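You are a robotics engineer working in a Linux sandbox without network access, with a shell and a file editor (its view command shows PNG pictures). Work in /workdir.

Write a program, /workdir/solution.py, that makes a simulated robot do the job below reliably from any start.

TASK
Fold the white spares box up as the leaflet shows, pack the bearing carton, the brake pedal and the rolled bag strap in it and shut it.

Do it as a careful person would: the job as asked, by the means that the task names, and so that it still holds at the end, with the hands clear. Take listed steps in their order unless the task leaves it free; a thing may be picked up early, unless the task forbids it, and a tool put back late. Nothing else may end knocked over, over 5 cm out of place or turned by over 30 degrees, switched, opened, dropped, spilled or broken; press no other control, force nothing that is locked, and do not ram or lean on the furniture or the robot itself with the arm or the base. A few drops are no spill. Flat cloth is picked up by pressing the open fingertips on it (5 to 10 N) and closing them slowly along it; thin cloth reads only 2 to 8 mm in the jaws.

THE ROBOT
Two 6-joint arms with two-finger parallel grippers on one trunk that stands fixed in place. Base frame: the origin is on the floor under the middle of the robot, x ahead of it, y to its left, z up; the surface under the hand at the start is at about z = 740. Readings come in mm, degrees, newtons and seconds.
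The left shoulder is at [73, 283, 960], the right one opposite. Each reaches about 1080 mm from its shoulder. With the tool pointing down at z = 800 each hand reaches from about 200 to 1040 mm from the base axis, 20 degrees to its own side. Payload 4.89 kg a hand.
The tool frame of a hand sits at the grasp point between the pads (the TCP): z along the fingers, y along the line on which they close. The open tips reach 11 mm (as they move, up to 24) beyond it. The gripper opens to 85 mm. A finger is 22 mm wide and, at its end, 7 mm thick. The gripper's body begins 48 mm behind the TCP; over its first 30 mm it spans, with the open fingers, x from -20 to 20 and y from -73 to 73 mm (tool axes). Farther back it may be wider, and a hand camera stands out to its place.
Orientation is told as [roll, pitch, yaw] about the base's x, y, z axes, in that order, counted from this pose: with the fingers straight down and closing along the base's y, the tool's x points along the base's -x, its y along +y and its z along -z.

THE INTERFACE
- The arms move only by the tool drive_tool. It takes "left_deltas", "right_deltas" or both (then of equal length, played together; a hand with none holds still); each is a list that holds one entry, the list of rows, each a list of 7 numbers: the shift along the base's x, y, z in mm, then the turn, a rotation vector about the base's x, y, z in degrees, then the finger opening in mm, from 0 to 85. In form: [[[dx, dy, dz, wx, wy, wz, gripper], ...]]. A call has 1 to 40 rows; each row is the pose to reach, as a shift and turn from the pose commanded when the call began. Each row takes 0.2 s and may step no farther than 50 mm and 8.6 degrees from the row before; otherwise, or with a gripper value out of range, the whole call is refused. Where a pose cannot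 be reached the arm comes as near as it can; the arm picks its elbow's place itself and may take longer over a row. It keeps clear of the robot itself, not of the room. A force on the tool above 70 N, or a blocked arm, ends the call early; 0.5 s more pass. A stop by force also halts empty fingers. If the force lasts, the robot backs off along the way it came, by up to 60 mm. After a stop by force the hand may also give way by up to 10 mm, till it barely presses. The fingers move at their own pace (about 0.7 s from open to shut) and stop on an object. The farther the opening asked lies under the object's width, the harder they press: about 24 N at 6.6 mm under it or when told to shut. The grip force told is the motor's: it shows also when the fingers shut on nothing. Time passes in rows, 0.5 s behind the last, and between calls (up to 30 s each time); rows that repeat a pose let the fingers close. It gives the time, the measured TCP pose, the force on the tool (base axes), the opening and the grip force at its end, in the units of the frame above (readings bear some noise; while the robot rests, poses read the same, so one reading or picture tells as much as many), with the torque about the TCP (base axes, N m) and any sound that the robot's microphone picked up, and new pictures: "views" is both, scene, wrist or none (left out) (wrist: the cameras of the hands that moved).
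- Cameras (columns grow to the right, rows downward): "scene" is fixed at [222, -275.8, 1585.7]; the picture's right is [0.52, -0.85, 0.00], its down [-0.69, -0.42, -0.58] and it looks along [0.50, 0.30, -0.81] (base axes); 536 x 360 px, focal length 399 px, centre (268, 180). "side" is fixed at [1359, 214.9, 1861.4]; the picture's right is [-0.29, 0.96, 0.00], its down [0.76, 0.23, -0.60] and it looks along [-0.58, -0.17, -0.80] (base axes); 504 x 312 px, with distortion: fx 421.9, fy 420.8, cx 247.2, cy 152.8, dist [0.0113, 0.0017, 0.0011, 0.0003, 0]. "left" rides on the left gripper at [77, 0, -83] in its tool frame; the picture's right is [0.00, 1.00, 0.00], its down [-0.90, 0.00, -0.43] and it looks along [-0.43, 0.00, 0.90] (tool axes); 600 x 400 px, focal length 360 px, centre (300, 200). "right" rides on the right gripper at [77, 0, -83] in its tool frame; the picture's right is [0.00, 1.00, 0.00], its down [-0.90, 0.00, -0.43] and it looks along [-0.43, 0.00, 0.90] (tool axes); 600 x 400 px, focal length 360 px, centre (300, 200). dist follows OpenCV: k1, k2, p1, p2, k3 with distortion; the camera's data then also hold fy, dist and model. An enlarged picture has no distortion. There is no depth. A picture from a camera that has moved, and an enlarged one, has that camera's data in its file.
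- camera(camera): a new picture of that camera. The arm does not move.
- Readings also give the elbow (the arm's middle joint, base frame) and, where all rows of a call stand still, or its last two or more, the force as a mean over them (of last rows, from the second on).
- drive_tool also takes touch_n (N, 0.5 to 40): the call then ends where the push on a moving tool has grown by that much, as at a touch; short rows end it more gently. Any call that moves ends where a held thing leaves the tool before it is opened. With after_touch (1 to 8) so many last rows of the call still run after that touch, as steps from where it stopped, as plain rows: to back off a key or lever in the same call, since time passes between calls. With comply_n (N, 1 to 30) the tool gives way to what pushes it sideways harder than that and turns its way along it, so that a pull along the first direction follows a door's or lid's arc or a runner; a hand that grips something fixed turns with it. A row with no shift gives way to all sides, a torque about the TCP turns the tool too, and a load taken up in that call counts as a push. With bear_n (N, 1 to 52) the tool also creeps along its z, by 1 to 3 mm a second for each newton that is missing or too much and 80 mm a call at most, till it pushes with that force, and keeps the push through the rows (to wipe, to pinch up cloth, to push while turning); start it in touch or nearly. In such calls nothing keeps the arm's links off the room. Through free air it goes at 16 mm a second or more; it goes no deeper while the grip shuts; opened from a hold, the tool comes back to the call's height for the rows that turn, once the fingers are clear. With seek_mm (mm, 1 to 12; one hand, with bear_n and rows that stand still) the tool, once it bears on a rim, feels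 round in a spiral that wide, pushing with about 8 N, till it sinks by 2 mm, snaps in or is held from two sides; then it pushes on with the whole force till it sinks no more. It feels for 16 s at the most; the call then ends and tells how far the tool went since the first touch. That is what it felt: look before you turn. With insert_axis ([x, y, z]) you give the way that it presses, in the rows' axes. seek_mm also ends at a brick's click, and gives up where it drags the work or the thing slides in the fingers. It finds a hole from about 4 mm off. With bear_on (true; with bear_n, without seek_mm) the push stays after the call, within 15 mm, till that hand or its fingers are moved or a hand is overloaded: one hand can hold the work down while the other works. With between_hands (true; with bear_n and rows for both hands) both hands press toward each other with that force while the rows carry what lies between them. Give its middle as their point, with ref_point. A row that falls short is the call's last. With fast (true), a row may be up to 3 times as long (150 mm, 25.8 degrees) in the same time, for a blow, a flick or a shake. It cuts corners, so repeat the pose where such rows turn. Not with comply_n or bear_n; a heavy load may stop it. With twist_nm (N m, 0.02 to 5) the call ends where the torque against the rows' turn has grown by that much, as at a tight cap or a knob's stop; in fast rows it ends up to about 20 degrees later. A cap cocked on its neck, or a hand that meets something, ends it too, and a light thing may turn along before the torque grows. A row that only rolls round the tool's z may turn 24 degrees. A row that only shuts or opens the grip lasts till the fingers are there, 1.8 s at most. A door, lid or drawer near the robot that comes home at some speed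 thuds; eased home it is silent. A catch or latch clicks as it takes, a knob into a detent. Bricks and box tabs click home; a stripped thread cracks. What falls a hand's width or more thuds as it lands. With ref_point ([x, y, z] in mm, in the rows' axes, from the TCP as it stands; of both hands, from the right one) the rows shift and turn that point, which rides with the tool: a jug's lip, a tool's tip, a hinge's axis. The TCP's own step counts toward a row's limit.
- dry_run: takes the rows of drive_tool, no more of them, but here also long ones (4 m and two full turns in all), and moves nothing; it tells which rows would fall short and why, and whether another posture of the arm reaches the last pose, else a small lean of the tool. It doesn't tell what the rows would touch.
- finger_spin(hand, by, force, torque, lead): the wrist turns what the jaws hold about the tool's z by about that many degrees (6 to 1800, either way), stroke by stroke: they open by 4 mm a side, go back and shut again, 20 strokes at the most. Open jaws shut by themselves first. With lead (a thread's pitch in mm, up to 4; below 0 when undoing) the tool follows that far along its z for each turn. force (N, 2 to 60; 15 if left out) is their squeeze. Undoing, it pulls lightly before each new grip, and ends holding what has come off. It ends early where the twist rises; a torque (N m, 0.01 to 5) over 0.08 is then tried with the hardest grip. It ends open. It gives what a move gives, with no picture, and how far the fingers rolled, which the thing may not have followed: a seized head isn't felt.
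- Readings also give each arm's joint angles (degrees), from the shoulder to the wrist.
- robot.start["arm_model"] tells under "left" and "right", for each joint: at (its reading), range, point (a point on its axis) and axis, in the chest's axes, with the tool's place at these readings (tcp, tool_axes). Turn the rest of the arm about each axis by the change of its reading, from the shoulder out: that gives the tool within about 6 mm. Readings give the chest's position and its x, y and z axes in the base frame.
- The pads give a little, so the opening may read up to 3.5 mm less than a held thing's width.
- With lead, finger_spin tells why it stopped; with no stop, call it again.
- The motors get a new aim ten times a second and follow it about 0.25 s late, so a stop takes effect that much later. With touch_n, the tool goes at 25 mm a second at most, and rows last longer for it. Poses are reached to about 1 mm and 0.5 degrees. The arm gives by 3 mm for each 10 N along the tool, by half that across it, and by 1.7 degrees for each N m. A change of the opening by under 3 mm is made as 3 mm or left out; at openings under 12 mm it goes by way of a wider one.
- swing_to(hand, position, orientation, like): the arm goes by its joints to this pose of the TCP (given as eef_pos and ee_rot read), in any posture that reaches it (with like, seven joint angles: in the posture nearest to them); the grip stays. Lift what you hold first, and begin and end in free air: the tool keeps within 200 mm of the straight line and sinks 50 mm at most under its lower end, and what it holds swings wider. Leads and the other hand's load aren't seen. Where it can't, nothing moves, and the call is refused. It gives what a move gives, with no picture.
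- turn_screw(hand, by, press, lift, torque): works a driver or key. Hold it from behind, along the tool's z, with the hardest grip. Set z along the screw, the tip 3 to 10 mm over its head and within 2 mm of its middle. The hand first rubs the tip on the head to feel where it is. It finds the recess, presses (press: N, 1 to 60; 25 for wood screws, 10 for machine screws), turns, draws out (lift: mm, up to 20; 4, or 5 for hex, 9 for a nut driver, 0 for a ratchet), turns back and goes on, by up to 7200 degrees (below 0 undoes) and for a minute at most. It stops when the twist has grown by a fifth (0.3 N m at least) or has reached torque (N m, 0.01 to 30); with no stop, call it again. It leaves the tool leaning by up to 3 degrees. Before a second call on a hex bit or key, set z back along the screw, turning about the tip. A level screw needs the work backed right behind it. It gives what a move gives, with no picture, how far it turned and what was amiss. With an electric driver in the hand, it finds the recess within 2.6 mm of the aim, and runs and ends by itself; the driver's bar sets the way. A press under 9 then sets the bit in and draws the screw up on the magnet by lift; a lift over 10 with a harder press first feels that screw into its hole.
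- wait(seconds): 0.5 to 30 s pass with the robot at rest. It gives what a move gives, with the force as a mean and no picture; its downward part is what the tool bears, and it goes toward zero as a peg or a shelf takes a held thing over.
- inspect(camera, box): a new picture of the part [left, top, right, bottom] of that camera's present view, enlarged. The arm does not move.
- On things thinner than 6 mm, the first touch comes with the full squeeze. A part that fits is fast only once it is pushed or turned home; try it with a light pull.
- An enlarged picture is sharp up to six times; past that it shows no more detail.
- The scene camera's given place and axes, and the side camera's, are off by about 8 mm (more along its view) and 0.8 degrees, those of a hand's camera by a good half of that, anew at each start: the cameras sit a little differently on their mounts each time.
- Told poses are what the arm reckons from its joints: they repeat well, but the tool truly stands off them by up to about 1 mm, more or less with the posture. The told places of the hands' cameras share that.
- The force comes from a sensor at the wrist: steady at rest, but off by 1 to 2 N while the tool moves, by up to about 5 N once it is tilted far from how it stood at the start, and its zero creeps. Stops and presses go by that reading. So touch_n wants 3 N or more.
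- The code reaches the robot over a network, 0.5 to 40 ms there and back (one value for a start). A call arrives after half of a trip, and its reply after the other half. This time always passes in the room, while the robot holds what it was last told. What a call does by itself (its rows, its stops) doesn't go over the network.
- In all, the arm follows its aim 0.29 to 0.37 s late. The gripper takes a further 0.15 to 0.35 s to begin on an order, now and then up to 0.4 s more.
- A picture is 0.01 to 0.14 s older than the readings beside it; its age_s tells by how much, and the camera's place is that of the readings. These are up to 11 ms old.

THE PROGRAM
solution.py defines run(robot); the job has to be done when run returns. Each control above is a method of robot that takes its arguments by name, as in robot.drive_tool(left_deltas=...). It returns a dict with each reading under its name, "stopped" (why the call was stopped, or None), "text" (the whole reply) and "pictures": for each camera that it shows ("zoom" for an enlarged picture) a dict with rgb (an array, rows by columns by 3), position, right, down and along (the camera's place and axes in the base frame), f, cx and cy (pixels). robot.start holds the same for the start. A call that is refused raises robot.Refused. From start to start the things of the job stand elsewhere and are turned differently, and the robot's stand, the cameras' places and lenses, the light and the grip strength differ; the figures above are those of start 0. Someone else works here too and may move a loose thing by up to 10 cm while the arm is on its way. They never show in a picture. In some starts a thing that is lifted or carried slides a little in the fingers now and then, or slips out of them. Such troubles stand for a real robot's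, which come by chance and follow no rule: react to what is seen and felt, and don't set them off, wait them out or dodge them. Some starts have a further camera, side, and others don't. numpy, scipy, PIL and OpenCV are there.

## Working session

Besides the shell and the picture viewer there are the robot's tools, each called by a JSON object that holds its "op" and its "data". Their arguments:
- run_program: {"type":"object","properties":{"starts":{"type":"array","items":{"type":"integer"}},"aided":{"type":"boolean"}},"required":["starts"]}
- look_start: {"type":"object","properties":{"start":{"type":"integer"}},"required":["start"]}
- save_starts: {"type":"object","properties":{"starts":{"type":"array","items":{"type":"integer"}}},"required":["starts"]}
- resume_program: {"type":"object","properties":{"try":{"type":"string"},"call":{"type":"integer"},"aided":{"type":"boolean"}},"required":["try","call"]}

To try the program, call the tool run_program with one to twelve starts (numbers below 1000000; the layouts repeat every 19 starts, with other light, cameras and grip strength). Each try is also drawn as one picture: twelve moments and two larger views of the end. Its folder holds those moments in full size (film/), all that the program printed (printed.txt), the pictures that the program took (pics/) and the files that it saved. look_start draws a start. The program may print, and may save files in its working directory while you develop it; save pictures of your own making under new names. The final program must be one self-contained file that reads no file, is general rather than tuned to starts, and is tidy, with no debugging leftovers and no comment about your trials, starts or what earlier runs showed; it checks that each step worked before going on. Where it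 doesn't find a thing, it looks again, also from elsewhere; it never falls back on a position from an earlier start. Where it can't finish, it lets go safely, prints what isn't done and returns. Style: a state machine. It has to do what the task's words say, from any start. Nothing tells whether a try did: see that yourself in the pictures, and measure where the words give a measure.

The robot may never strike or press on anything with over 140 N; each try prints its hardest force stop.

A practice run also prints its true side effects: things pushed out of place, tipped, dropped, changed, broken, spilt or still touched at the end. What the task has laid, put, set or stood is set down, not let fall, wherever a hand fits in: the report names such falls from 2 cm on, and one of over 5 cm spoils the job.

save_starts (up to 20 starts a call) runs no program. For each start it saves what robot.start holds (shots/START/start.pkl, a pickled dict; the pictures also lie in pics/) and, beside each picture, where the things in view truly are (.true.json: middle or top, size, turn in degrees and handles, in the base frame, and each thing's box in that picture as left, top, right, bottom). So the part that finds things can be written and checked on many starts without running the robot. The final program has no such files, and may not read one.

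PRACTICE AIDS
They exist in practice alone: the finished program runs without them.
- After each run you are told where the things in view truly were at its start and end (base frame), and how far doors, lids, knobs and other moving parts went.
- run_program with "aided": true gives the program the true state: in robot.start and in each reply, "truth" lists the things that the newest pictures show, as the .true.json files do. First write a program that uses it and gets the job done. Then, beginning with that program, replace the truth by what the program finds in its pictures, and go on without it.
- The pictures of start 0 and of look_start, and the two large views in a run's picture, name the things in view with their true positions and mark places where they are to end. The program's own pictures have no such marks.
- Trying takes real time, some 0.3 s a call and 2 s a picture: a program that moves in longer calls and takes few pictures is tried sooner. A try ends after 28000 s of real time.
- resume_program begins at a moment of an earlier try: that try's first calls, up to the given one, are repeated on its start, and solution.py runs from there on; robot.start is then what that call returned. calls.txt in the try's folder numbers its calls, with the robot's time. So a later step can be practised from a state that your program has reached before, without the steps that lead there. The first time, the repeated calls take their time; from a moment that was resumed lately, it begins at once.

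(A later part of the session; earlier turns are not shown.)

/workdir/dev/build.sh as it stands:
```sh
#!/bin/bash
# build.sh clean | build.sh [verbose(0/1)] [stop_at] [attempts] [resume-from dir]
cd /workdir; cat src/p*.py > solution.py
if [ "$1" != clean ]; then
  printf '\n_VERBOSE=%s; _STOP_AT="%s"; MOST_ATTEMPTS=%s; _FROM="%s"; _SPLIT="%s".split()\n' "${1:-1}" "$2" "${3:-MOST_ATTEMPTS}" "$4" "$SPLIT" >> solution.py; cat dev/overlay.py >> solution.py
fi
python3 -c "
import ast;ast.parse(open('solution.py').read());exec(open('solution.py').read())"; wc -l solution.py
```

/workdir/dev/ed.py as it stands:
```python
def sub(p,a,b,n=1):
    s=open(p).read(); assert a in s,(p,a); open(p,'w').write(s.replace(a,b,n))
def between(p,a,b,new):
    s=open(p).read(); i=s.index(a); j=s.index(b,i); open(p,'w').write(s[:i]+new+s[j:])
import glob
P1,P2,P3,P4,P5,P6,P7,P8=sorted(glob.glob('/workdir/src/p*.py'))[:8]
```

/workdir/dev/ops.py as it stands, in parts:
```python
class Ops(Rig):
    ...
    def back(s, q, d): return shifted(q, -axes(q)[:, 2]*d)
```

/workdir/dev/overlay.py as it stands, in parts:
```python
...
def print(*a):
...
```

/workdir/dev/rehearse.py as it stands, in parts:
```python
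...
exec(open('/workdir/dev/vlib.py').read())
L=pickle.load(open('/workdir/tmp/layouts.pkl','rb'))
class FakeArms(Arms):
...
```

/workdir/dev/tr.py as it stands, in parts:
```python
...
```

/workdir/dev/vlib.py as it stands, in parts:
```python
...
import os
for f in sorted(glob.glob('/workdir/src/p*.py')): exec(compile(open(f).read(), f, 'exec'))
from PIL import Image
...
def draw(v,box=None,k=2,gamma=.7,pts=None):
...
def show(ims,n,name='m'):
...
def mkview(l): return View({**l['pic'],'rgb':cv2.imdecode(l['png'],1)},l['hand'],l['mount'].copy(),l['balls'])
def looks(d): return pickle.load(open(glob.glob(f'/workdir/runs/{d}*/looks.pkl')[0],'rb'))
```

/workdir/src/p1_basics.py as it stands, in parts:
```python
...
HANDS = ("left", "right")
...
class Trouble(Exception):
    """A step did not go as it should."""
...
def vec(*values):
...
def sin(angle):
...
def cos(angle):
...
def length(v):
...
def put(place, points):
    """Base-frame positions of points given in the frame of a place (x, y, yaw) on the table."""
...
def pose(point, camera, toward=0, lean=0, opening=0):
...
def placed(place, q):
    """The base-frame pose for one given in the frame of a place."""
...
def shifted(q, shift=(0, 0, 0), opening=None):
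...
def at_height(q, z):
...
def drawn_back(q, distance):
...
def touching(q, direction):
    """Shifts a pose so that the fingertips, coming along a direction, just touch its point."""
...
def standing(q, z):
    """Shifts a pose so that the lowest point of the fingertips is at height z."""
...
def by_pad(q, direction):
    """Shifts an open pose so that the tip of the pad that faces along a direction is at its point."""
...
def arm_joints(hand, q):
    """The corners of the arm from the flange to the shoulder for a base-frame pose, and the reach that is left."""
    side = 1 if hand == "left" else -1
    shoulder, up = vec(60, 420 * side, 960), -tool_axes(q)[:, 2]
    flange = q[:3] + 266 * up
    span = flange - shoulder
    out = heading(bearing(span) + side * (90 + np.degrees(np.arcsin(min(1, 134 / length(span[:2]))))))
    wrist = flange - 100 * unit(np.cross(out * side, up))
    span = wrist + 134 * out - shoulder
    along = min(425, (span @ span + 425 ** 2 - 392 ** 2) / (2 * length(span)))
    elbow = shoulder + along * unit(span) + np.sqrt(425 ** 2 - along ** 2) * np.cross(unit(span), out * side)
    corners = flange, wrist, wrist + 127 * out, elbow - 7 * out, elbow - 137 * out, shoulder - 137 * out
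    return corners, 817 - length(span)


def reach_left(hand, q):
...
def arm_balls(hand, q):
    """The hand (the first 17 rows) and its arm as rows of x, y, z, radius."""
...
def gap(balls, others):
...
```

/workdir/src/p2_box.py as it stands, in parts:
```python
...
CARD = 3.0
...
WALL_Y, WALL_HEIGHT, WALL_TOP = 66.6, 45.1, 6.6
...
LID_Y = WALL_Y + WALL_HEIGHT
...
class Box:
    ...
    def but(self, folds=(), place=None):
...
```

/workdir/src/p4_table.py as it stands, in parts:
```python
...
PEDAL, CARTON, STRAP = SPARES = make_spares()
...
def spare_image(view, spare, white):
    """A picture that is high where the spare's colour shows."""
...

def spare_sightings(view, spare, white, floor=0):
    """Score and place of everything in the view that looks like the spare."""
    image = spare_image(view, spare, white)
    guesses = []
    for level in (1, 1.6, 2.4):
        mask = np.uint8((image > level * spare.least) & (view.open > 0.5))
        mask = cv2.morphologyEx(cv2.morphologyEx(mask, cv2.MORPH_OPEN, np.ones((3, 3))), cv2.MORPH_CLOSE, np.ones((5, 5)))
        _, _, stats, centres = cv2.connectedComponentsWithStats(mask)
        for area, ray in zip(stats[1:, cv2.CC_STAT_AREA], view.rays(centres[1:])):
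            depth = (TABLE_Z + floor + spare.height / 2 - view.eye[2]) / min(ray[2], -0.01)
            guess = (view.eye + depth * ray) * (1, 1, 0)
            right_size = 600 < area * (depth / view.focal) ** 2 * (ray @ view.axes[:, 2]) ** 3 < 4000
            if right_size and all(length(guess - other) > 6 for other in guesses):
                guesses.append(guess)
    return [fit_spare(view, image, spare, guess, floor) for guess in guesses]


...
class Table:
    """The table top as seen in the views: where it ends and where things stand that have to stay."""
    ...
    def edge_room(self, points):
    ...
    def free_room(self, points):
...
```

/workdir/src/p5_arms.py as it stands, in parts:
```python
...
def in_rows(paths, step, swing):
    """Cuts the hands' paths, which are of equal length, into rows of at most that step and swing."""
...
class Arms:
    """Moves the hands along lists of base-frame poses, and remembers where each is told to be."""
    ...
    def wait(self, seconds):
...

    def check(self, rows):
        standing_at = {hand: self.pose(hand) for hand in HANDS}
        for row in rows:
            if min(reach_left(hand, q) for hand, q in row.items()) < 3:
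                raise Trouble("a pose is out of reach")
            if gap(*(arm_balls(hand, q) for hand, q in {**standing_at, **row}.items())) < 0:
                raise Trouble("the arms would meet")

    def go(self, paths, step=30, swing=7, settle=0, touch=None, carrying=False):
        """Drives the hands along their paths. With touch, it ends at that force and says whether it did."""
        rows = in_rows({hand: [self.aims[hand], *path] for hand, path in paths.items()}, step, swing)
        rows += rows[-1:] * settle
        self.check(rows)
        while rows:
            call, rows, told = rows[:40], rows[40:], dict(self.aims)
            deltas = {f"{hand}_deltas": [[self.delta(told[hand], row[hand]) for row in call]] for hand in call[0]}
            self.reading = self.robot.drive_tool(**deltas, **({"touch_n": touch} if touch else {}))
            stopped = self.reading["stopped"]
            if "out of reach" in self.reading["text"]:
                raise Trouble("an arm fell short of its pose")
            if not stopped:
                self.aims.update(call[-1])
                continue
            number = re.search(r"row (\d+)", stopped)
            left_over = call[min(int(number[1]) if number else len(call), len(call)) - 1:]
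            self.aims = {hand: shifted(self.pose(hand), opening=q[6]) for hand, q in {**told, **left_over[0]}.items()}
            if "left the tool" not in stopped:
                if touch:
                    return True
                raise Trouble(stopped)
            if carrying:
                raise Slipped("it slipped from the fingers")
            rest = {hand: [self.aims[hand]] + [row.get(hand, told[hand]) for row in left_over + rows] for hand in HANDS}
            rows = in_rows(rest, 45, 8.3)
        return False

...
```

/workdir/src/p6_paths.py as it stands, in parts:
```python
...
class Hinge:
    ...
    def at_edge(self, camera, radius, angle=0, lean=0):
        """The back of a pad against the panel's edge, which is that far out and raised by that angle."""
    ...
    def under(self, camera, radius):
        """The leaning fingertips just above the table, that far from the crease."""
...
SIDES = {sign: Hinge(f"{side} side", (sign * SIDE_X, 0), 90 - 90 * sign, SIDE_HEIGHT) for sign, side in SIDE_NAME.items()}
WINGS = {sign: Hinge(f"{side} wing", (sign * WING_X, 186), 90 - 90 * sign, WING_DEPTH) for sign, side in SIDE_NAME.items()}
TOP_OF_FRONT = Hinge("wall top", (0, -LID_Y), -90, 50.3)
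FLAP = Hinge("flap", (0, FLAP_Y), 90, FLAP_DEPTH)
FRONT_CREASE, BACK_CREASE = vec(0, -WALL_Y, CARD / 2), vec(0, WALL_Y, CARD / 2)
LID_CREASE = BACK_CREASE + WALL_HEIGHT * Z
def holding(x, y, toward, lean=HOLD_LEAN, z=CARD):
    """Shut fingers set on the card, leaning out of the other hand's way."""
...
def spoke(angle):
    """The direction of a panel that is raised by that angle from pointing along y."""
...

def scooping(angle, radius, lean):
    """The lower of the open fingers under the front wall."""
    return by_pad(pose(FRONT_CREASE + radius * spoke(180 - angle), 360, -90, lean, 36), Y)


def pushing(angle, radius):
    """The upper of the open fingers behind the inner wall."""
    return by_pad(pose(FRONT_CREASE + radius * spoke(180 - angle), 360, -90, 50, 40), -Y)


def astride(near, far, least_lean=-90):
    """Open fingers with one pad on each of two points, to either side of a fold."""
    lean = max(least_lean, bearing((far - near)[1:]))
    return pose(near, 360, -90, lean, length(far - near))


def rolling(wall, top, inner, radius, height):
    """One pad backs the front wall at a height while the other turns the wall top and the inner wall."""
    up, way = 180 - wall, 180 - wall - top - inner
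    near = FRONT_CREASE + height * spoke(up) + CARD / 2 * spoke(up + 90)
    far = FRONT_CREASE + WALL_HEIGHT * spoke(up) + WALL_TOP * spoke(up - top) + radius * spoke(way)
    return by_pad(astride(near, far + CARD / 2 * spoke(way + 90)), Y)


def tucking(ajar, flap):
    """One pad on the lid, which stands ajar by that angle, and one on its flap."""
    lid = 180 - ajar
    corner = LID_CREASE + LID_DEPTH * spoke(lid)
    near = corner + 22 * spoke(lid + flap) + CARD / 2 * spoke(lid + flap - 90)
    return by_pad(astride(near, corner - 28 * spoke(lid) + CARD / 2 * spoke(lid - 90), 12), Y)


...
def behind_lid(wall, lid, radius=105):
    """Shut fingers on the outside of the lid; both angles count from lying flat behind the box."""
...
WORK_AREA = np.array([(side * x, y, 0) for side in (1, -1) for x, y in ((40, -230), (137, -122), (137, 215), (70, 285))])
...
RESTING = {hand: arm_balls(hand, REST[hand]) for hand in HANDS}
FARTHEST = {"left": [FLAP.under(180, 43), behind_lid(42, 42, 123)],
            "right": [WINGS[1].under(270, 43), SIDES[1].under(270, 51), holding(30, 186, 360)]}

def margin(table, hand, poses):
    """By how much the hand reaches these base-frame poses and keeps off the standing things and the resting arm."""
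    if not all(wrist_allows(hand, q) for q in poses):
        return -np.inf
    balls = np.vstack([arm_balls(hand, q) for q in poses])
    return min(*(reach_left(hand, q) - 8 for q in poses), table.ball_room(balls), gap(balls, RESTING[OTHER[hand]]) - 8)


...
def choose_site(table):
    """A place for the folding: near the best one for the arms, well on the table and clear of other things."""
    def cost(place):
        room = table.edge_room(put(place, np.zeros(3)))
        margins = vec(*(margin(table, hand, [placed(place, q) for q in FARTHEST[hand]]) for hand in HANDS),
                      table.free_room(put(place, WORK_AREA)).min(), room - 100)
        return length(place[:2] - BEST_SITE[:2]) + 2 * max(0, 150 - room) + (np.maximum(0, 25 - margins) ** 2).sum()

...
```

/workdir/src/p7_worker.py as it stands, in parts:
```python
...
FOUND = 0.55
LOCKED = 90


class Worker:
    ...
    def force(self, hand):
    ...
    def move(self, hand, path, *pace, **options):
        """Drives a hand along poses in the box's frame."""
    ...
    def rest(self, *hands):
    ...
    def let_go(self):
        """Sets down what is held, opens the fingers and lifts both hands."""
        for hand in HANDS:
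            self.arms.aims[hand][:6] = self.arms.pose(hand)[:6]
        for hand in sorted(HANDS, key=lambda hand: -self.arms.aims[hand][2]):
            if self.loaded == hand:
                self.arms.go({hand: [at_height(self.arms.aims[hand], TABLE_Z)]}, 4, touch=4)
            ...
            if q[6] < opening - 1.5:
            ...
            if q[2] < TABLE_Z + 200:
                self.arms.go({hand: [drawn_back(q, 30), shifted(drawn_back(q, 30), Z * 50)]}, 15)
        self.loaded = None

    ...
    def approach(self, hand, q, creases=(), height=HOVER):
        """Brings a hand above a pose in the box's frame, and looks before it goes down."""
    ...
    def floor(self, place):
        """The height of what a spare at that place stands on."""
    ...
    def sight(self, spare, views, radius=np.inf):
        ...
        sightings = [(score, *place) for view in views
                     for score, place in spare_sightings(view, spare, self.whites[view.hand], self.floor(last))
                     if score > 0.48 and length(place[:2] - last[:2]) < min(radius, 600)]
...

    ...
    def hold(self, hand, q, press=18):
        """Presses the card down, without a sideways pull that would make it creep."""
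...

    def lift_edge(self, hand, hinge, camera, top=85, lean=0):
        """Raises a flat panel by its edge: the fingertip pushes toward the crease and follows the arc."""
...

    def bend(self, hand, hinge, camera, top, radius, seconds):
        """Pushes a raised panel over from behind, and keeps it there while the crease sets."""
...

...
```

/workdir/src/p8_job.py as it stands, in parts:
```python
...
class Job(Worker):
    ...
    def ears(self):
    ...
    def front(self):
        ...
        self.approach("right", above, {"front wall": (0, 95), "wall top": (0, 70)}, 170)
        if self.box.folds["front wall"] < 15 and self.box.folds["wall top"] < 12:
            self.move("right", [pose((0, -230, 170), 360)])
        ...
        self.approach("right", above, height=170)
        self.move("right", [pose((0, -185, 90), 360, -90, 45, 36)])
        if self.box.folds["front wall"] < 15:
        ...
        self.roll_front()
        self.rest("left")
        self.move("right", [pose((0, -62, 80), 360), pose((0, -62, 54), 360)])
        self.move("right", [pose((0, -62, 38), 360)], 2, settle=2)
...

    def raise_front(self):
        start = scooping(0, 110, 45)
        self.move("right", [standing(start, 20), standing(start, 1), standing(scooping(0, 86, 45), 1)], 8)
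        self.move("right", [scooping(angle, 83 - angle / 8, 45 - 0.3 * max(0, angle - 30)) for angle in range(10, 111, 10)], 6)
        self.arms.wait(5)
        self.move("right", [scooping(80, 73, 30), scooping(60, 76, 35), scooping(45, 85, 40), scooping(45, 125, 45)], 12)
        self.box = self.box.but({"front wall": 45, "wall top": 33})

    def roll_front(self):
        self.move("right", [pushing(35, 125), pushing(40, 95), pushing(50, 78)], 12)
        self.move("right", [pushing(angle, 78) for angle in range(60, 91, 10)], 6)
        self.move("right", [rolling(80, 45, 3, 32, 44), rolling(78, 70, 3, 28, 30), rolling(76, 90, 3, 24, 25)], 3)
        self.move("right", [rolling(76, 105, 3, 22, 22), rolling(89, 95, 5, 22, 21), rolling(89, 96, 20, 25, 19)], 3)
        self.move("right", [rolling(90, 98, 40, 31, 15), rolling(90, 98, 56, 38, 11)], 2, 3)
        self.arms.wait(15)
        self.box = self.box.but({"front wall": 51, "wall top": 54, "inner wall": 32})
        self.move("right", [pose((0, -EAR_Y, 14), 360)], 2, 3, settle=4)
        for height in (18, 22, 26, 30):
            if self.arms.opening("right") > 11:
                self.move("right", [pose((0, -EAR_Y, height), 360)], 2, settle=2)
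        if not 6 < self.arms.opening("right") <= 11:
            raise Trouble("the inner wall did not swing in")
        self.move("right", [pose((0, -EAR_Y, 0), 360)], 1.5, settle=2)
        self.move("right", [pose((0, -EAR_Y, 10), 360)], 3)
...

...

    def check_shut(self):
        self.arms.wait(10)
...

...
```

View /workdir/tmp/m.png

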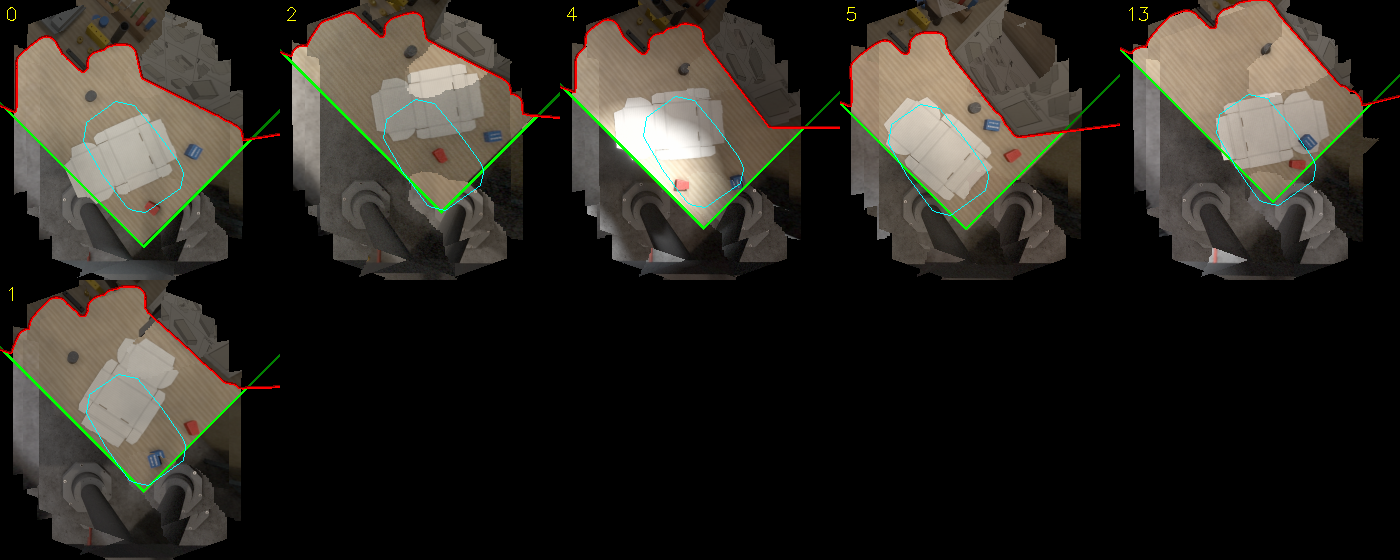

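```bash
cd /workdir && grep -B3 -A8 "strap is not" runs/035_start4/log.txt | cut -c1-150; cat > tmp/a.py <<'E'
exec(open('/workdir/dev/vlib.py').read())
A=Arms.__new__(Arms); out=[]
for d in glob.glob('/workdir/runs/03[345]*/trace.pkl'):
    for c,st,r in pickle.load(open(d,'rb')):
        A.reading=r
        for h in HANDS:
            e=r[h+'_joint angles'][3]
            if e>148: out.append((round(e),round(817-reach_left(h,A.pose(h))),'out of reach' in r['text'],h[0],st))
print(sorted(set(out)))
K=looks('035_start4'); l=[l for l in K if l['call']==396][0]; v=mkview(l)
print(spare_sightings(v,STRAP,l['whites'][l['hand']],3))
im=spare_image(v,STRAP,l['whites'][l['hand']])
show([draw(v,k=1),np.dstack([np.uint8(im/im.max()*255)]*3)],2)
E
python3 tmp/a.py
```

```text
[370 869] take l brake pedal [ 616. -220.  743.  216.    0.    0.] -> [570.   5. 746. 215.] now [569.9   4.3  34. ] 
[383 896] take r bearing carton [ 652. -291.  743.  216.    0.    0.] -> [598. -36. 746. 125.] now [ 598.   -37.2 -234. ] 
[396 923] take l rolled bag strap [ 749. -125.  743.  125.    0.    0.] -> [541.  47. 746. 125.] now [540.7  46.7   4.8] TROUBLE
Trouble while packing the spares: the rolled bag strap is not where it was set down.
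[411 946] ===== recover -> None cpu1
[414 950] loc#67 r s0.87 [2.9 3.1 0.9] bw45 | true d[ 0.5 -3.5] yaw+0.1 fl51 fw89 iw93 lfe90 ls90 lw99 rfe90 rs89 rw100 wt86
[417 952] ===== pack -> shut cpu0
[420 956] loc#69 r s0.91 [-2.6 -1.2  0.1] bw42 | true d[ 1.  -0.6] yaw+0.1 fw89 iw93 lbe86 lfe90 ls90 lw99 rbe85 rfe90 rs89 rw100 wt86
[423 961] loc#70 r s0.76 [1.6 0.7 0.1]  | true d[ 0.6 -2.3] yaw-0.0 bw42 fw89 iw93 lbe86 lfe90 ls90 rbe85 rfe90 rs89 wt86
[427 968] hold r F[-2.5 -2.4 17. ] at[-0.3  1.7 -0.1]
[437 998] STOP stopped in row 4 (right hand): the held thing left the tool; the commanded pose is now the measured one
[448 1027] ===== shut -> check_shut cpu1
[(149, 218, False, 'l', 'first_side'), (149, 219, False, 'l', 'first_side'), (150, 213, False, 'r', 'front'), (150, 216, False, 'r', 'front'), (151, 208, False, 'r', 'front'), (152, 196, False, 'r', 'front'), (154, 183, False, 'r', 'front'), (156, 173, False, 'r', 'front'), (157, 166, False, 'r', 'front'), (159, 149, True, 'r', 'recover'), (159, 152, True, 'r', 'recover'), (159, 153, False, 'r', 'recover'), (159, 154, False, 'r', 'recover'), (159, 154, True, 'r', 'front'), (159, 155, True, 'r', 'front'), (160, 147, False, 'r', 'front')]
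[(np.float32(0.20836718), array([ 427.32, -163.86,    0.  ])), (np.float32(0.28880093), array([594.08,  92.55,   0.  ])), (np.float32(0.21256419), array([636.46, -80.96,   0.  ])), (np.float32(0.30504358), array([479.3 ,  70.04,   0.  ]))]
```

View /workdir/tmp/m.png

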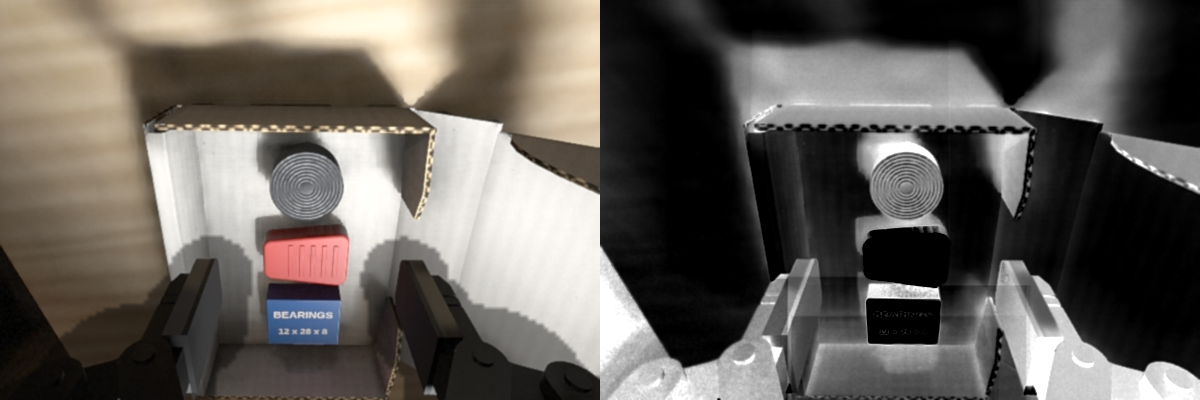

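```bash
cd /workdir && cat > tmp/e.py <<'E'
exec(open('/workdir/dev/ed.py').read())
sub(P1,"return corners, 817 - length(span)","return corners, min(817 - length(span), length(span) - 158)")
sub(P1,'"""The corners of the arm from the flange to the shoulder for a base-frame pose, and the reach that is left."""','"""The arm\'s corners from flange to shoulder at a base-frame pose, and how far it is from stretched or folded."""')
sub(P3,'''def spare_sightings(view, spare, white, floor=0):
    """Score and place of everything in the view that looks like the spare."""
    image = spare_image(view, spare, white)
    guesses = []
    for level in (1, 1.6, 2.4):''','''def spare_sightings(view, spare, white, floor, expected):
    """Score and place of whatever looks like the spare: at the expected place, and elsewhere in the view."""
    image = spare_image(view, spare, white)
    guesses = [expected * (1, 1, 0)]
    for level in (1, 1.6, 2.4, 3.2):''')
sub(P7,"self.whites[view.hand], self.floor(last))","self.whites[view.hand], self.floor(last), last)")
between(P6,'def pushing','def astride','''def on_front(wall, top, inner, radius):
    """A point on the outside of the inner wall, that far from its crease, with the three front creases so folded."""
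    up, way = 180 - wall, 180 - wall - top - inner
    crease = FRONT_CREASE + WALL_HEIGHT * spoke(up) + WALL_TOP * spoke(up - top)
    return crease + radius * spoke(way) + CARD / 2 * spoke(way + 90)


def wiping(wall, top, radius):
    """Shut fingers so close to the wall top that its crease bends, not the inner wall's."""
    q = pose(on_front(wall, top, 0, radius), 360, -90, np.interp(wall + top, (60, 110, 180), (45, 30, 0)))
    return touching(q, spoke(90 - wall - top))


def pushing(wall):
    """The upper of the open fingers on the inner wall, once the wall top is creased."""
    return by_pad(pose(on_front(wall, 60, 10, 26), 360, -90, 48, 42), -Y)


''')
between(P6,'def rolling','def tucking','''def rolling(top, inner, radius, height):
    """One pad backs the upright front wall at a height while the other turns the inner wall."""
    return by_pad(astride(FRONT_CREASE + (0, -CARD / 2, height), on_front(90, top, inner, radius)), Y)


''')
between(P6,'FARTHEST = ','def margin','''HARDEST_POSES = {"left": [FLAP.under(180, 43), behind_lid(42, 42, 123)],
                 "right": [WINGS[1].under(270, 43), SIDES[1].under(270, 51), holding(30, 186, 360),
                           scooping(0, 110, 45), scooping(35, 115, 45)]}


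''')
sub(P6,"FARTHEST[hand]","HARDEST_POSES[hand]")
between(P8,'''        self.move("right", [pose((0, -185, 90), 360, -90, 45, 36)])''','''        self.rest("left")
        self.move("right", [pose((0, -62, 80), 360)''','''        self.move("right", [scooping(35, 115, 45)])
        if self.box.folds["front wall"] < 25:
            self.raise_front()
        if self.box.folds["wall top"] < 45:
            self.crease_top()
        self.roll_front()
''')
between(P8,'    def raise_front','''        self.box = self.box.but({"front wall": 51''','''    def raise_front(self):
        start = scooping(0, 110, 45)
        self.move("right", [standing(start, 20), standing(start, 1), standing(scooping(0, 86, 45), 1)], 8)
        arc = [scooping(angle, 83 - angle / 8, 45 - 0.3 * max(0, angle - 30)) for angle in range(10, 91, 10)]
        self.move("right", arc + [scooping(60, 76, 35), scooping(40, 85, 40), scooping(35, 115, 45)], 7)
        self.box = self.box.but({"front wall": 40})

    def crease_top(self):
        start = wiping(20, 20, 7)
        self.move("right", [drawn_back(start, 55)], settle=2)
        self.move("right", [start, wiping(45, 20, 7), wiping(70, 20, 7), wiping(90, 20, 7)], 6)
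        self.move("right", [wiping(90, 50, 9), wiping(90, 80, 14), wiping(90, 100, 19), wiping(90, 115, 23)], 2, 3)
        self.arms.wait(15)
        self.move("right", [wiping(90, 70, 23), wiping(65, 60, 25), wiping(35, 55, 30)], 8)
        self.box = self.box.but({"front wall": 51, "wall top": 56, "inner wall": 10})

    def roll_front(self):
        self.move("right", [drawn_back(pushing(38), 35)], settle=2)
        self.move("right", [pushing(38), pushing(55), pushing(70), pushing(85)], 6)
        self.move("right", [rolling(85, 15, 25, 22), rolling(96, 20, 26, 19)], 3)
        self.move("right", [rolling(98, 40, 31, 15), rolling(98, 56, 38, 11)], 2, 3)
        self.arms.wait(10)
''')
sub(P7,'''                self.arms.go({hand: [drawn_back(q, 30), shifted(drawn_back(q, 30), Z * 50)]}, 15)
''','''                back = max(drawn_back(q, 30), shifted(q, Z * 30), key=lambda q: min(5, reach_left(hand, q)))
                upright = pose(back[:3] + Z * 50, q[3], opening=q[6])
                self.arms.go({hand: [back, upright]}, 15)
''')
E
python3 tmp/e.py; cat > tmp/a.py <<'E'
exec(open('/workdir/dev/vlib.py').read())
for q in [scooping(35,115,45),drawn_back(wiping(20,20,7),55),wiping(20,20,7),wiping(90,20,7),wiping(90,115,23),wiping(35,55,30),drawn_back(pushing(38),35),pushing(38),pushing(85),rolling(85, 15, 25, 22), rolling(96, 20, 26, 19),rolling(98, 56, 38, 11),scooping(0,110,45),pose((0,-230,170),360)]: print(q, reach_left('right',placed(vec(570,-30,-55),q)))
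L=pickle.load(open('/workdir/tmp/layouts.pkl','rb'))
for n in (0,1,2,4,5,13):
    t=Table.__new__(Table); t.__dict__=L[n][0]; s=choose_site(t)
    print(n,s,t.edge_room(put(s,np.zeros(3))),[[round(margin(t,h,[placed(s,q)])) for q in HARDEST_POSES[h]] for h in HANDS],t.free_room(put(s,WORK_AREA)).min())
E
python3 tmp/a.py
```

```text
Traceback (most recent call last):
  File "/workdir/tmp/e.py", line 4, in <module>
    sub(P3,'''def spare_sightings(view, spare, white, floor=0):
    ~~~^^^^^^^^^^^^^^^^^^^^^^^^^^^^^^^^^^^^^^^^^^^^^^^^^^^^^^^^
  File "<string>", line 2, in sub
AssertionError: ('/workdir/src/p3_vision.py', 'def spare_sightings(view, spare, white, floor=0):\n    """Score and place of everything in the view that looks like the spare."""\n    image = spare_image(view, spare, white)\n    guesses = []\n    for level in (1, 1.6, 2.4):')
Traceback (most recent call last):
  File "/workdir/tmp/a.py", line 2, in <module>
    for q in [scooping(35,115,45),drawn_back(wiping(20,20,7),55),wiping(20,20,7),wiping(90,20,7),wiping(90,115,23),wiping(35,55,30),drawn_back(pushing(38),35),pushing(38),pushing(85),rolling(85, 15, 25, 22), rolling(96, 20, 26, 19),rolling(98, 56, 38, 11),scooping(0,110,45),pose((0,-230,170),360)]: print(q, reach_left('right',placed(vec(570,-30,-55),q)))
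                                             ^^^^^^
NameError: name 'wiping' is not defined
```

```bash
cd /workdir && cat > dev/ed.py <<'E'
import glob
P1,P2,P3,P4,P5,P6,P7,P8=PARTS=sorted(glob.glob('/workdir/src/p*.py'))[:8]
def _file(p,a):
    for f in [p]+PARTS:
        if a in open(f).read(): return f
    raise AssertionError(a[:80])
def sub(p,a,b,n=1):
    p=_file(p,a); s=open(p).read(); open(p,'w').write(s.replace(a,b,n))
def between(p,a,b,new):
    p=_file(p,a); s=open(p).read(); i=s.index(a); j=s.index(b,i); open(p,'w').write(s[:i]+new+s[j:])
E
sed -i '2,3d' tmp/e.py && python3 tmp/e.py && python3 tmp/a.py
```

```text
[   0.   -147.43   79.54  360.      0.    -45.     36.  ] 46.340760985958724
[  -0.   -160.28   46.76  360.      0.    -45.      0.  ] 38.116077887864805
[  -0.   -121.39    7.87  360.      0.    -45.      0.  ] 92.07899568848063
[  0.   -68.53  56.85 360.     0.   -30.     0.  ] 175.13969422027304
[ -0.   -33.14  35.4  360.     0.    -0.     0.  ] 316.34594572283675
[   0.   -110.04   54.21  360.      0.    -36.      0.  ] 111.3748941171686
[  -0.   -133.46   67.72  360.      0.    -48.     42.  ] 58.90454402882804
[  -0.   -107.45   44.3   360.      0.    -48.     42.  ] 92.75377834513361
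[ -0.   -55.04  45.87 360.     0.   -48.    42.  ] 147.44835351432488
[  0.   -50.96  32.85 360.     0.   -32.27  38.98] 185.88589933412794
[  0.   -51.68  27.4  360.     0.   -25.58  35.58] 207.8359232397271
[  0.   -55.08  12.24 360.    -0.     0.69  26.04] 320.5139285863415
[   0.   -163.23   13.58  360.      0.    -45.     36.  ] 46.509235525386316
[   0. -230.  170.  360.    0.    0.    0.] 203.5724996508751
0 [550.   0. -55.] 212.90872 [[51, 96], [25, 79, 69, 47, 46]] 101.57158
1 [580. -10. -55.] 141.193 [[26, 73], [38, 106, 62, 61, 62]] 214.22687
2 [580. -50. -55.] 121.47727 [[17, 61], [50, 114, 79, 32, 32]] 197.26756
4 [570.   0. -55.] 175.05087 [[38, 85], [24, 50, 67, 61, 62]] 162.08563
5 [540. 140. -55.] 106.84271 [[84, 140], [-13, 48, 17, 159, 163]] 156.45367
13 [580. -50. -55.] 117.47727 [[17, 61], [50, 119, 79, 32, 32]] 243.46292
```

```bash
cd /workdir && sed -i 's/start = wiping(20, 20, 7)/start = wiping(24, 20, 7)/' src/p8_job.py && grep "=====" runs/035_start5/log.txt | head -7; SPLIT="crease_top roll_front" dev/build.sh 1 "" 1 035_start5
```

```text
[43 67] ===== survey -> first_side cpu8
[64 104] ===== recover -> None cpu1
[89 190] ===== first_side -> slide cpu3
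[101 216] ===== slide -> second_side cpu1
[127 295] ===== second_side -> ears cpu1
[169 388] ===== ears -> front cpu3
[237 538] ===== recover -> None cpu1
1761 solution.py
```

{"op": "resume_program", "data": {"try": "runs/035_start5", "call": 169, "aided": true}}

```text
start 5: the program ran to its end; ended at 503 s after 57 calls; force stops 1, the hardest at 70 N; side effects: spares is still touched; picture: runs/036_start5/film.png
truly, at the start (base frame, mm): white spares box middle [597.0, 135.0, 742.0], turned -41.0 degrees; bearing carton middle [718.0, -36.0, 749.0], turned 81.0 degrees; white spares box inside top [598.0, 136.0, 743.0], turned -41.0 degrees; brake pedal middle [602.0, -117.0, 748.0], turned 123.0 degrees; rolled bag strap middle [786.0, 32.0, 749.0], turned -47.0 degrees; white spares box left lid wing middle [635.0, 335.0, 742.0], turned to 0.0 degrees (shut 90.0, open 0.0); white spares box lid flap middle [763.0, 325.0, 742.0], turned to -0.0 degrees (shut 90.0, open 0.0); white spares box left back ear middle [569.0, 276.0, 742.0], turned to 0.0 degrees (shut 90.0, open 0.0); white spares box right front ear middle [622.0, -9.0, 742.0], turned to -0.0 degrees (shut 90.0, open 0.0); white spares box lid middle [711.0, 265.0, 742.0], turned to 0.1 degrees (shut 90.0, open 0.0); white spares box back wall middle [655.0, 202.0, 742.0], turned to -0.0 degrees (shut 90.0, open 0.0); box leaflet middle [899.0, -93.0, 873.0], turned -142.0 degrees; white spares box inner wall middle [504.0, 29.0, 742.0], turned to 0.0 degrees (shut 90.0, open 0.0); white spares box wall top middle [521.0, 48.0, 742.0], turned to 0.0 degrees (shut 90.0, open 0.0); white spares box left side middle [511.0, 210.0, 742.0], turned to -0.0 degrees (shut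 90.0, open 0.0); white spares box right side middle [683.0, 59.0, 742.0], turned to -0.0 degrees (shut 90.0, open 0.0)
truly, at the end (base frame, mm): white spares box middle [536.0, 141.0, 741.0], turned -55.0 degrees; bearing carton middle [718.0, -36.0, 749.0], turned 81.0 degrees; white spares box inside top [537.0, 142.0, 743.0], turned -55.0 degrees; brake pedal middle [616.0, -200.0, 748.0], turned 120.0 degrees; rolled bag strap middle [786.0, 32.0, 749.0], turned -47.0 degrees; white spares box back wall middle [609.0, 192.0, 742.0], turned to 0.1 degrees (shut 90.0, open 0.0); white spares box right back ear middle [630.0, 124.0, 765.0], turned to 80.1 degrees (shut 90.0, open 0.0); white spares box left back ear middle [553.0, 235.0, 765.0], turned to 79.5 degrees (shut 90.0, open 0.0); white spares box inner wall middle [484.0, 104.0, 802.0], turned to 40.8 degrees (shut 90.0, open 0.0); white spares box wall top middle [468.0, 94.0, 787.0], turned to 37.3 degrees (shut 90.0, open 0.0); white spares box right side middle [589.0, 65.0, 764.0], turned to 87.7 degrees (shut 90.0, open 0.0); white spares box left side middle [483.0, 217.0, 764.0], turned to 87.7 degrees (shut 90.0, open 0.0); white spares box front wall middle [474.0, 98.0, 762.0], turned to 67.5 degrees (shut 90.0, open 0.0); white spares box right front ear middle [520.0, 52.0, 765.0], turned to 88.9 degrees (shut 90.0, open 0.0); white spares box left front ear middle [447.0, 157.0, 765.0], turned to 88.9 degrees (shut 90.0, open 0.0); white spares box lid middle [678.0, 240.0, 742.0], turned to -0.1 degrees (shut 90.0, open 0.0)
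truly, parts that move: white spares box left lid wing turns from 90 (shut) to 0 (open) degrees: 0 at the start, 0 to 0 on the way, 0 at the end; white spares box lid flap turns from 90 (shut) to 0 (open) degrees: -0 at the start, -0 to -0 on the way, -0 at the end; white spares box left back ear turns from 90 (shut) to 0 (open) degrees: 0 at the start, -68.5 to 154.5 on the way, 79.5 at the end; white spares box right front ear turns from 90 (shut) to 0 (open) degrees: -0 at the start, -65.1 to 162.3 on the way, 88.9 at the end; white spares box lid turns from 90 (shut) to 0 (open) degrees: 0.1 at the start, -0.5 to 0.1 on the way, -0.1 at the end; white spares box back wall turns from 90 (shut) to 0 (open) degrees: -0 at the start, -1.2 to 2.8 on the way, 0.1 at the end; white spares box inner wall turns from 90 (shut) to 0 (open) degrees: 0 at the start, -0.1 to 72.5 on the way, 40.8 at the end; white spares box wall top turns from 90 (shut) to 0 (open) degrees: 0 at the start, -0.1 to 64.6 on the way, 37.3 at the end
[225 501] Trouble while folding the front wall: stopped in row 4 (right hand): the force on the tool passed its limit at 70 N (the readings are from after the stop); the commanded pose is now the measured one.
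[226 503] Trouble while letting go: the arms would meet.
[226 503] Not done: folding the front wall and all that follows.
```

```bash
cd /workdir && python3 dev/tr.py 036 188 230 lr | cut -c1-200 | sed 's/l\[[^r]* r\[/r[/'; python3 dev/tr.py 036 225 226 l
```

```text
188 422 r[ 0. -138.9 37.5 -0.1 -19.6] F[-0.4 -2.7 3.2] o0.0 g31  fw3 iw36 lfe79 ls86 rfe80 rs86 wt29
189 423 r[ 0.1 -143. 48.1 -0. -19.9] F[-0.4 1. 0.7] o0.0 g30  iw13 lfe79 ls86 rfe80 rs86 wt9
190 426 l[ -0.7 -76.7 6.9 -0.5 28. ] F[-0.4 1.6 48.3] o0.0 g28  iw13 lfe79 ls86 rfe80 rs86 wt9
191 428 l[ -0.6 34.7 109.3 0.1 28.2] F[ 0.7 -0.2 0.4] o0.0 g31  iw13 lfe79 ls86 rfe79 rs86 wt9
194 430 l[-0.1 34.8 65.3 -0.1 28.3] F[0.3 0.3 0.7] o0.0 g31  lfe79 ls86 rfe79 rs86 wt9
195 433 l[ 0. 35. 8. -0.2 28.2] F[0.3 0.5 2.6] o0.0 g28 stopped in row 14 (left hand): lfe79 ls86 rfe79 rs86 wt9
196 435 l[ 0. 34.9 7. -0.2 27.9] F[-5.7 1.9 35.4] o0.0 g28  lfe79 ls86 rfe79 rs86 wt9
197 436 l[-0.1 34.9 6.9 -0.3 27.8] F[ 1.1 -2.7 35.5] o0.0 g28  lfe79 ls86 rfe79 rs86 wt9
198 438 l[-0.1 34.9 6.9 -0.2 27.8] F[ 1.3 -2.9 35.7] o0.0 g27  lfe79 ls86 rfe79 rs86 wt9
201 441 r[ 0.3 -147.2 79.3 -0.1 -45.2] F[0.1 3. 3.3] o36.5 g0  iw13 lfe79 ls86 rfe79 rs86 wt9
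202 444 r[ 0.2 -139.3 16.6 -0.1 -45.2] F[-0.3 2.2 3. ] o36.5 g0  iw13 lfe79 ls86 rfe79 rs86 wt9
203 452 r[ -0.1 -148. 79. 0. -44.8] F[-0.5 2.6 3. ] o36.5 g0  fw27 iw15 lfe79 ls84 rfe80 rs84 wt12
204 453 r[ 0.5 -158.9 49.5 0. -44.9] F[0.5 2.5 3.6] o0.0 g28  fw27 iw15 lfe79 ls84 rfe80 rs84 wt12
205 456 r[ 0.4 -121. 11.9 0. -45.1] F[-0.2 -2.5 7.5] o0.0 g28  fw20 iw22 lfe79 ls84 rfe80 rs84 wt18
206 457 r[ 0.5 -109. 29.5 -0.1 -43.4] F[-0.5 1.8 2.4] o0.0 g28  fw42 iw16 lfe80 ls84 rfe80 rs84 wt14
207 459 r[ 0.5 -89.2 47.4 0.1 -36.1] F[ 0.4 -1.2 1.7] o0.0 g28  fw67 iw16 lfe85 ls83 rfe85 rs83 wt14
208 460 r[ 1.1 -69.2 56.9 -0.2 -30.2] F[ 0.1 -0.6 2.9] o0.0 g28  fw86 iw16 lfe89 ls83 rfe89 rs83 wt14
209 462 r[ 0.3 -63.3 55.4 -0.1 -16.9] F[ 0.1 -5.2 4.5] o0.0 g28  fw92 iw16 lfe105 ls82 rfe105 rs82 wt19
210 464 r[ 0.4 -54. 53.9 0.1 -4.4] F[-0.2 -4.8 9. ] o0.0 g28  fw100 iw20 lfe135 ls72 rfe148 rs76 wt26
211 466 r[ -0.1 -36.3 47.7 0. 0.2] F[-0.8 -6.3 11. ] o0.0 g28  fw108 iw23 lfe155 ls66 rfe155 rs66 wt50
212 468 r[ 0. -32.4 42.1 -0. -0.1] F[-1.3 -1.7 14.6] o0.0 g28  fw112 iw22 lfe162 ls60 rfe162 rs60 wt65
214 485 r[ 0.7 -45.9 56.8 0.1 -8.6] F[-1.2 0.1 2. ] o0.0 g28  fw97 iw17 lfe118 ls71 rfe118 rs71 wt42
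215 486 r[ 0.3 -73.9 66.7 -0.2 -23.6] F[-0. 1.4 1.4] o0.0 g28  fw69 iw15 lfe97 ls77 rfe97 rs76 wt37
216 488 r[ 0. -110. 53.4 -0.2 -36.2] F[-0.6 1.9 2.2] o0.0 g28  fw67 iw15 lfe97 ls77 rfe97 rs76 wt37
217 489 r[ 0.5 -133.4 66.9 -0.1 -47.9] F[-0. 2.1 2.9] o42.0 g0  fw67 iw15 lfe97 ls77 rfe97 rs76 wt37
218 491 r[ 0.1 -106.9 43.2 -0.1 -47.9] F[-0.5 2.3 3.7] o42.0 g0  fw67 iw15 lfe97 ls77 rfe97 rs76 wt37
219 492 r[ 0.6 -88.3 49.3 -0.1 -47.9] F[0.2 2.3 3.1] o42.0 g0  fw67 iw15 lfe97 ls77 rfe97 rs76 wt37
220 494 r[ 0.6 -72. 49.6 -0.1 -47.8] F[0.6 1.7 3.8] o41.5 g0  fw80 iw15 lfe97 ls77 rfe97 rs76 wt37
221 495 r[ 0.5 -55.4 45.4 -0.1 -47.9] F[-0.3 0.9 3.8] o41.5 g0  fw93 iw15 lfe102 ls78 rfe102 rs78 wt40
222 497 r[ 0.6 -50.2 42.3 -0.2 -33.8] F[-0.6 -2.5 22.4] o41.5 g7  fw93 iw35 lfe106 ls80 rfe106 rs80 wt44
223 498 r[ 0.4 -48.7 41.6 -0.1 -27.9] F[-1.3 0.1 30.7] o38.8 g10  fw92 iw48 lfe105 ls81 rfe105 rs81 wt41
224 500 r[ 0.3 -47.9 41.5 -0.2 -15.6] F[ 0.7 0.7 44.3] o37.5 g23  fw92 iw66 lfe103 ls82 rfe103 rs82 wt32
225 501 r[ 1. -51.2 35.4 0.1 -8.8] F[-0.6 -0.5 -0.8] o27.5 g3 stopped in row 4 (right hand): bw3 fw89 iw72 lfe93 ls88 rfe93 rs88 wt61
226 503 r[ 0.7 -55.6 115.7 -0.3 0. ] F[-0.5 0.6 -0.4] o26.5 g0  fw68 iw41 lfe89 ls88 rfe89 rs88 wt37
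225 501 l[-0.3 37.2 8.5 -0.1 27.5] F[-1.6 -1.2 10. ] o0.0 g28 stopped in row 4 (right hand): bw3 fw89 iw72 lfe93 ls88 rfe93 rs88 wt61
226 503 l[ 0. 37.2 7.7 -0.1 27.4] F[-0.9 0.8 7.1] o0.0 g27  fw68 iw41 lfe89 ls88 rfe89 rs88 wt37
```

```bash
cd /workdir
cat > tmp/e.py <<'E'
exec(open('/workdir/dev/ed.py').read())
between(P6,'def scooping','def astride','''def scooping(angle, radius, lean, crease=FRONT_CREASE):
    """The lower of the open fingers under the front wall, or under the wall top."""
    return by_pad(pose(crease + radius * spoke(180 - angle), 360, -90, lean, 36), Y)


def pushing(angle, radius):
    """The upper of the open fingers behind the inner wall."""
    return by_pad(pose(FRONT_CREASE + radius * spoke(180 - angle), 360, -90, 50, 40), -Y)


''')
between(P6,'def rolling','def tucking','''def rolling(wall, top, inner, radius, height):
    """One pad backs the front wall at a height while the other turns the wall top and the inner wall."""
    up, way = 180 - wall, 180 - wall - top - inner
    near = FRONT_CREASE + height * spoke(up) + CARD / 2 * spoke(up + 90)
    far = FRONT_CREASE + WALL_HEIGHT * spoke(up) + WALL_TOP * spoke(up - top) + radius * spoke(way)
    return by_pad(astride(near, far + CARD / 2 * spoke(way + 90)), Y)


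''')
sub(P6,'FRONT_CREASE, BACK_CREASE = vec(0, -WALL_Y, CARD / 2), vec(0, WALL_Y, CARD / 2)','TOP_CREASE, FRONT_CREASE, BACK_CREASE = (vec(0, y, CARD / 2) for y in (-LID_Y, -WALL_Y, WALL_Y))')
sub(P6,'scooping(35, 115, 45)]}','pushing(38, 108)]}')
between(P8,'''        if self.box.folds["front wall"] < 15 and''','''        self.rest("left")
        self.move("right", [pose((0, -62, 80), 360)''','''        if self.box.folds["front wall"] < 15 and self.box.folds["wall top"] < 22:
            self.crease_top()
        self.hold("left", holding(0, 35, 90), press=14)
        self.approach("right", above, height=170)
        self.move("right", [pose((0, -160, 90), 360, -90, 45, 36)])
        if self.box.folds["front wall"] < 15:
            self.raise_front()
        self.roll_front()
''')
between(P8,'    def raise_front','''        self.box = self.box.but({"front wall": 51, "wall top": 54''','''    def crease_top(self):
        """Breaks in the crease of the wall top; else all the bending would go to the inner wall's, close by."""
        aside = pose((0, -230, 170), 360)
        self.move("right", [aside])
        self.hold("left", holding(0, -77, 90))
        self.approach("right", TOP_OF_FRONT.at_edge(360, TOP_OF_FRONT.depth + 7))
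        if self.box.folds["wall top"] < 12 and not self.lift_edge("right", TOP_OF_FRONT, 360, 55, 15, preload=7):
            raise Trouble("the edge of the inner wall slid off the fingertip")
        self.scoop()
        arc = [scooping(angle, radius, 45, TOP_CREASE) for angle, radius in ((25, 30), (42, 21), (60, 19), (78, 19))]
        self.move("right", arc, 4, settle=2, limit=28)
        self.move("right", [arc[1], scooping(25, 65, 45, TOP_CREASE), pose((0, -185, 90), 360), aside], 20)
        self.box = self.box.but({"wall top": 30})

    def scoop(self):
        """Slips the lower finger under the inner wall's raised edge."""
        start = scooping(0, 110, 45)
        self.move("right", [standing(start, 35)])
        self.move("right", [standing(start, 1), standing(scooping(0, 86, 45), 1)], 8)

    def raise_front(self):
        self.scoop()
        arc = [scooping(angle, 83 - angle / 8, 45 - 0.3 * max(0, angle - 30)) for angle in range(10, 111, 10)]
        self.move("right", arc, 6)
        self.arms.wait(5)
        self.move("right", [scooping(80, 73, 30), scooping(60, 76, 35), scooping(45, 85, 40), scooping(42, 112, 45)], 12)
        self.box = self.box.but({"front wall": 45, "wall top": 33})

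    def roll_front(self):
        self.move("right", [pushing(38, 108), pushing(40, 95), pushing(50, 78)], 12)
        self.move("right", [pushing(angle, 78) for angle in range(60, 91, 10)], 6)
        self.move("right", [rolling(80, 45, 3, 32, 44), rolling(78, 70, 3, 28, 30), rolling(76, 90, 3, 24, 25),
                            rolling(76, 105, 3, 22, 22), rolling(89, 95, 5, 22, 21), rolling(89, 96, 20, 25, 19)], 3)
        self.move("right", [rolling(90, 98, 40, 31, 15), rolling(90, 98, 56, 38, 11)], 2, 3)
        self.arms.wait(15)
''')
between(P7,'    def lift_edge','    def bend','''    def lift_edge(self, hand, hinge, camera, top=85, lean=0, preload=13):
        """Raises a flat panel by its edge: the fingertip pushes toward the crease and follows the arc."""
        start = hinge.at_edge(camera, hinge.depth + 7)
        self.move(hand, [at_height(start, 40), at_height(start, 6)], settle=1)
        free = self.force(hand)
        self.move(hand, [at_height(start, -2)], 3, settle=1)
        borne = (self.force(hand) - free)[2]
        if borne > 15:
            raise Trouble(f"something lies beside the {hinge.name}")
        if borne > 1.5:
            self.levels[hand] += borne / 3.3 - 2
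        radius = hinge.depth - 5
        for _ in range(5):
            self.move(hand, [at_height(hinge.at_edge(camera, radius), -1)], 3)
            push = (self.force(hand) - free) @ hinge.out
            if push > 12:
                break
            radius -= min(3, (14.5 - push) / GIVE)
        else:
            raise Trouble(f"the edge of the {hinge.name} was not felt")
        self.move(hand, [hinge.at_edge(camera, radius, 5)], settle=1)
        radius += ((self.force(hand) - free) @ hinge.out - preload) / GIVE
        self.move(hand, [hinge.at_edge(camera, radius, angle, lean * angle / top) for angle in range(10, top + 1, 5)])
        pull = self.force(hand) - free
        self.move(hand, [hinge.at_edge(camera, radius + 12, top, lean)], 4)
        return max(pull @ hinge.out, pull @ (hinge.out * cos(top) + Z * sin(top))) > 1.2

''')
sub(P7,"LOCKED = 90\n","LOCKED = 90\nGIVE = 2.3  # N for each mm that a fingertip is driven sideways into something\n")
sub(P7,'''                back = max(drawn_back(q, 30), shifted(q, Z * 30), key=lambda q: min(5, reach_left(hand, q)))
                upright = pose(back[:3] + Z * 50, q[3], opening=q[6])
                self.arms.go({hand: [back, upright]}, 15)
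''','''                back = max(drawn_back(q, 30), shifted(q, Z * 30), key=lambda q: min(25, reach_left(hand, q)))
                self.arms.go({hand: [back, shifted(back, Z * 50)]}, 15)
''')
between(P5,'    def check','        rows = in_rows({hand','''    def check(self, rows):
        """Refuses rows that take an arm out of its reach or the arms into each other, or farther than they are."""
        def room(poses):
            return vec(*(reach_left(hand, poses[hand]) - 3 for hand in HANDS),
                       gap(*(arm_balls(hand, poses[hand]) for hand in HANDS)))

        now = {hand: self.pose(hand) for hand in HANDS}
        short = np.any([room({**now, **row}) for row in rows] < np.minimum(0, room(now) - 4), 0)
        if short.any():
            raise Trouble("the arms would meet" if short[2] else "a pose is out of reach")

    def go(self, paths, step=30, swing=7, settle=0, touch=None, limit=None, carrying=False):
        """Drives the hands along their paths. It says whether a touch of that force ended it; a limit is an error."""
''')
sub(P5,'''**({"touch_n": touch} if touch else {}))''','''**({"touch_n": touch or limit} if touch or limit else {}))''')
E
python3 tmp/e.py;  SPLIT="crease_top lift_edge" dev/build.sh 1 "" 1 035_start5
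```

```text
1760 solution.py
```

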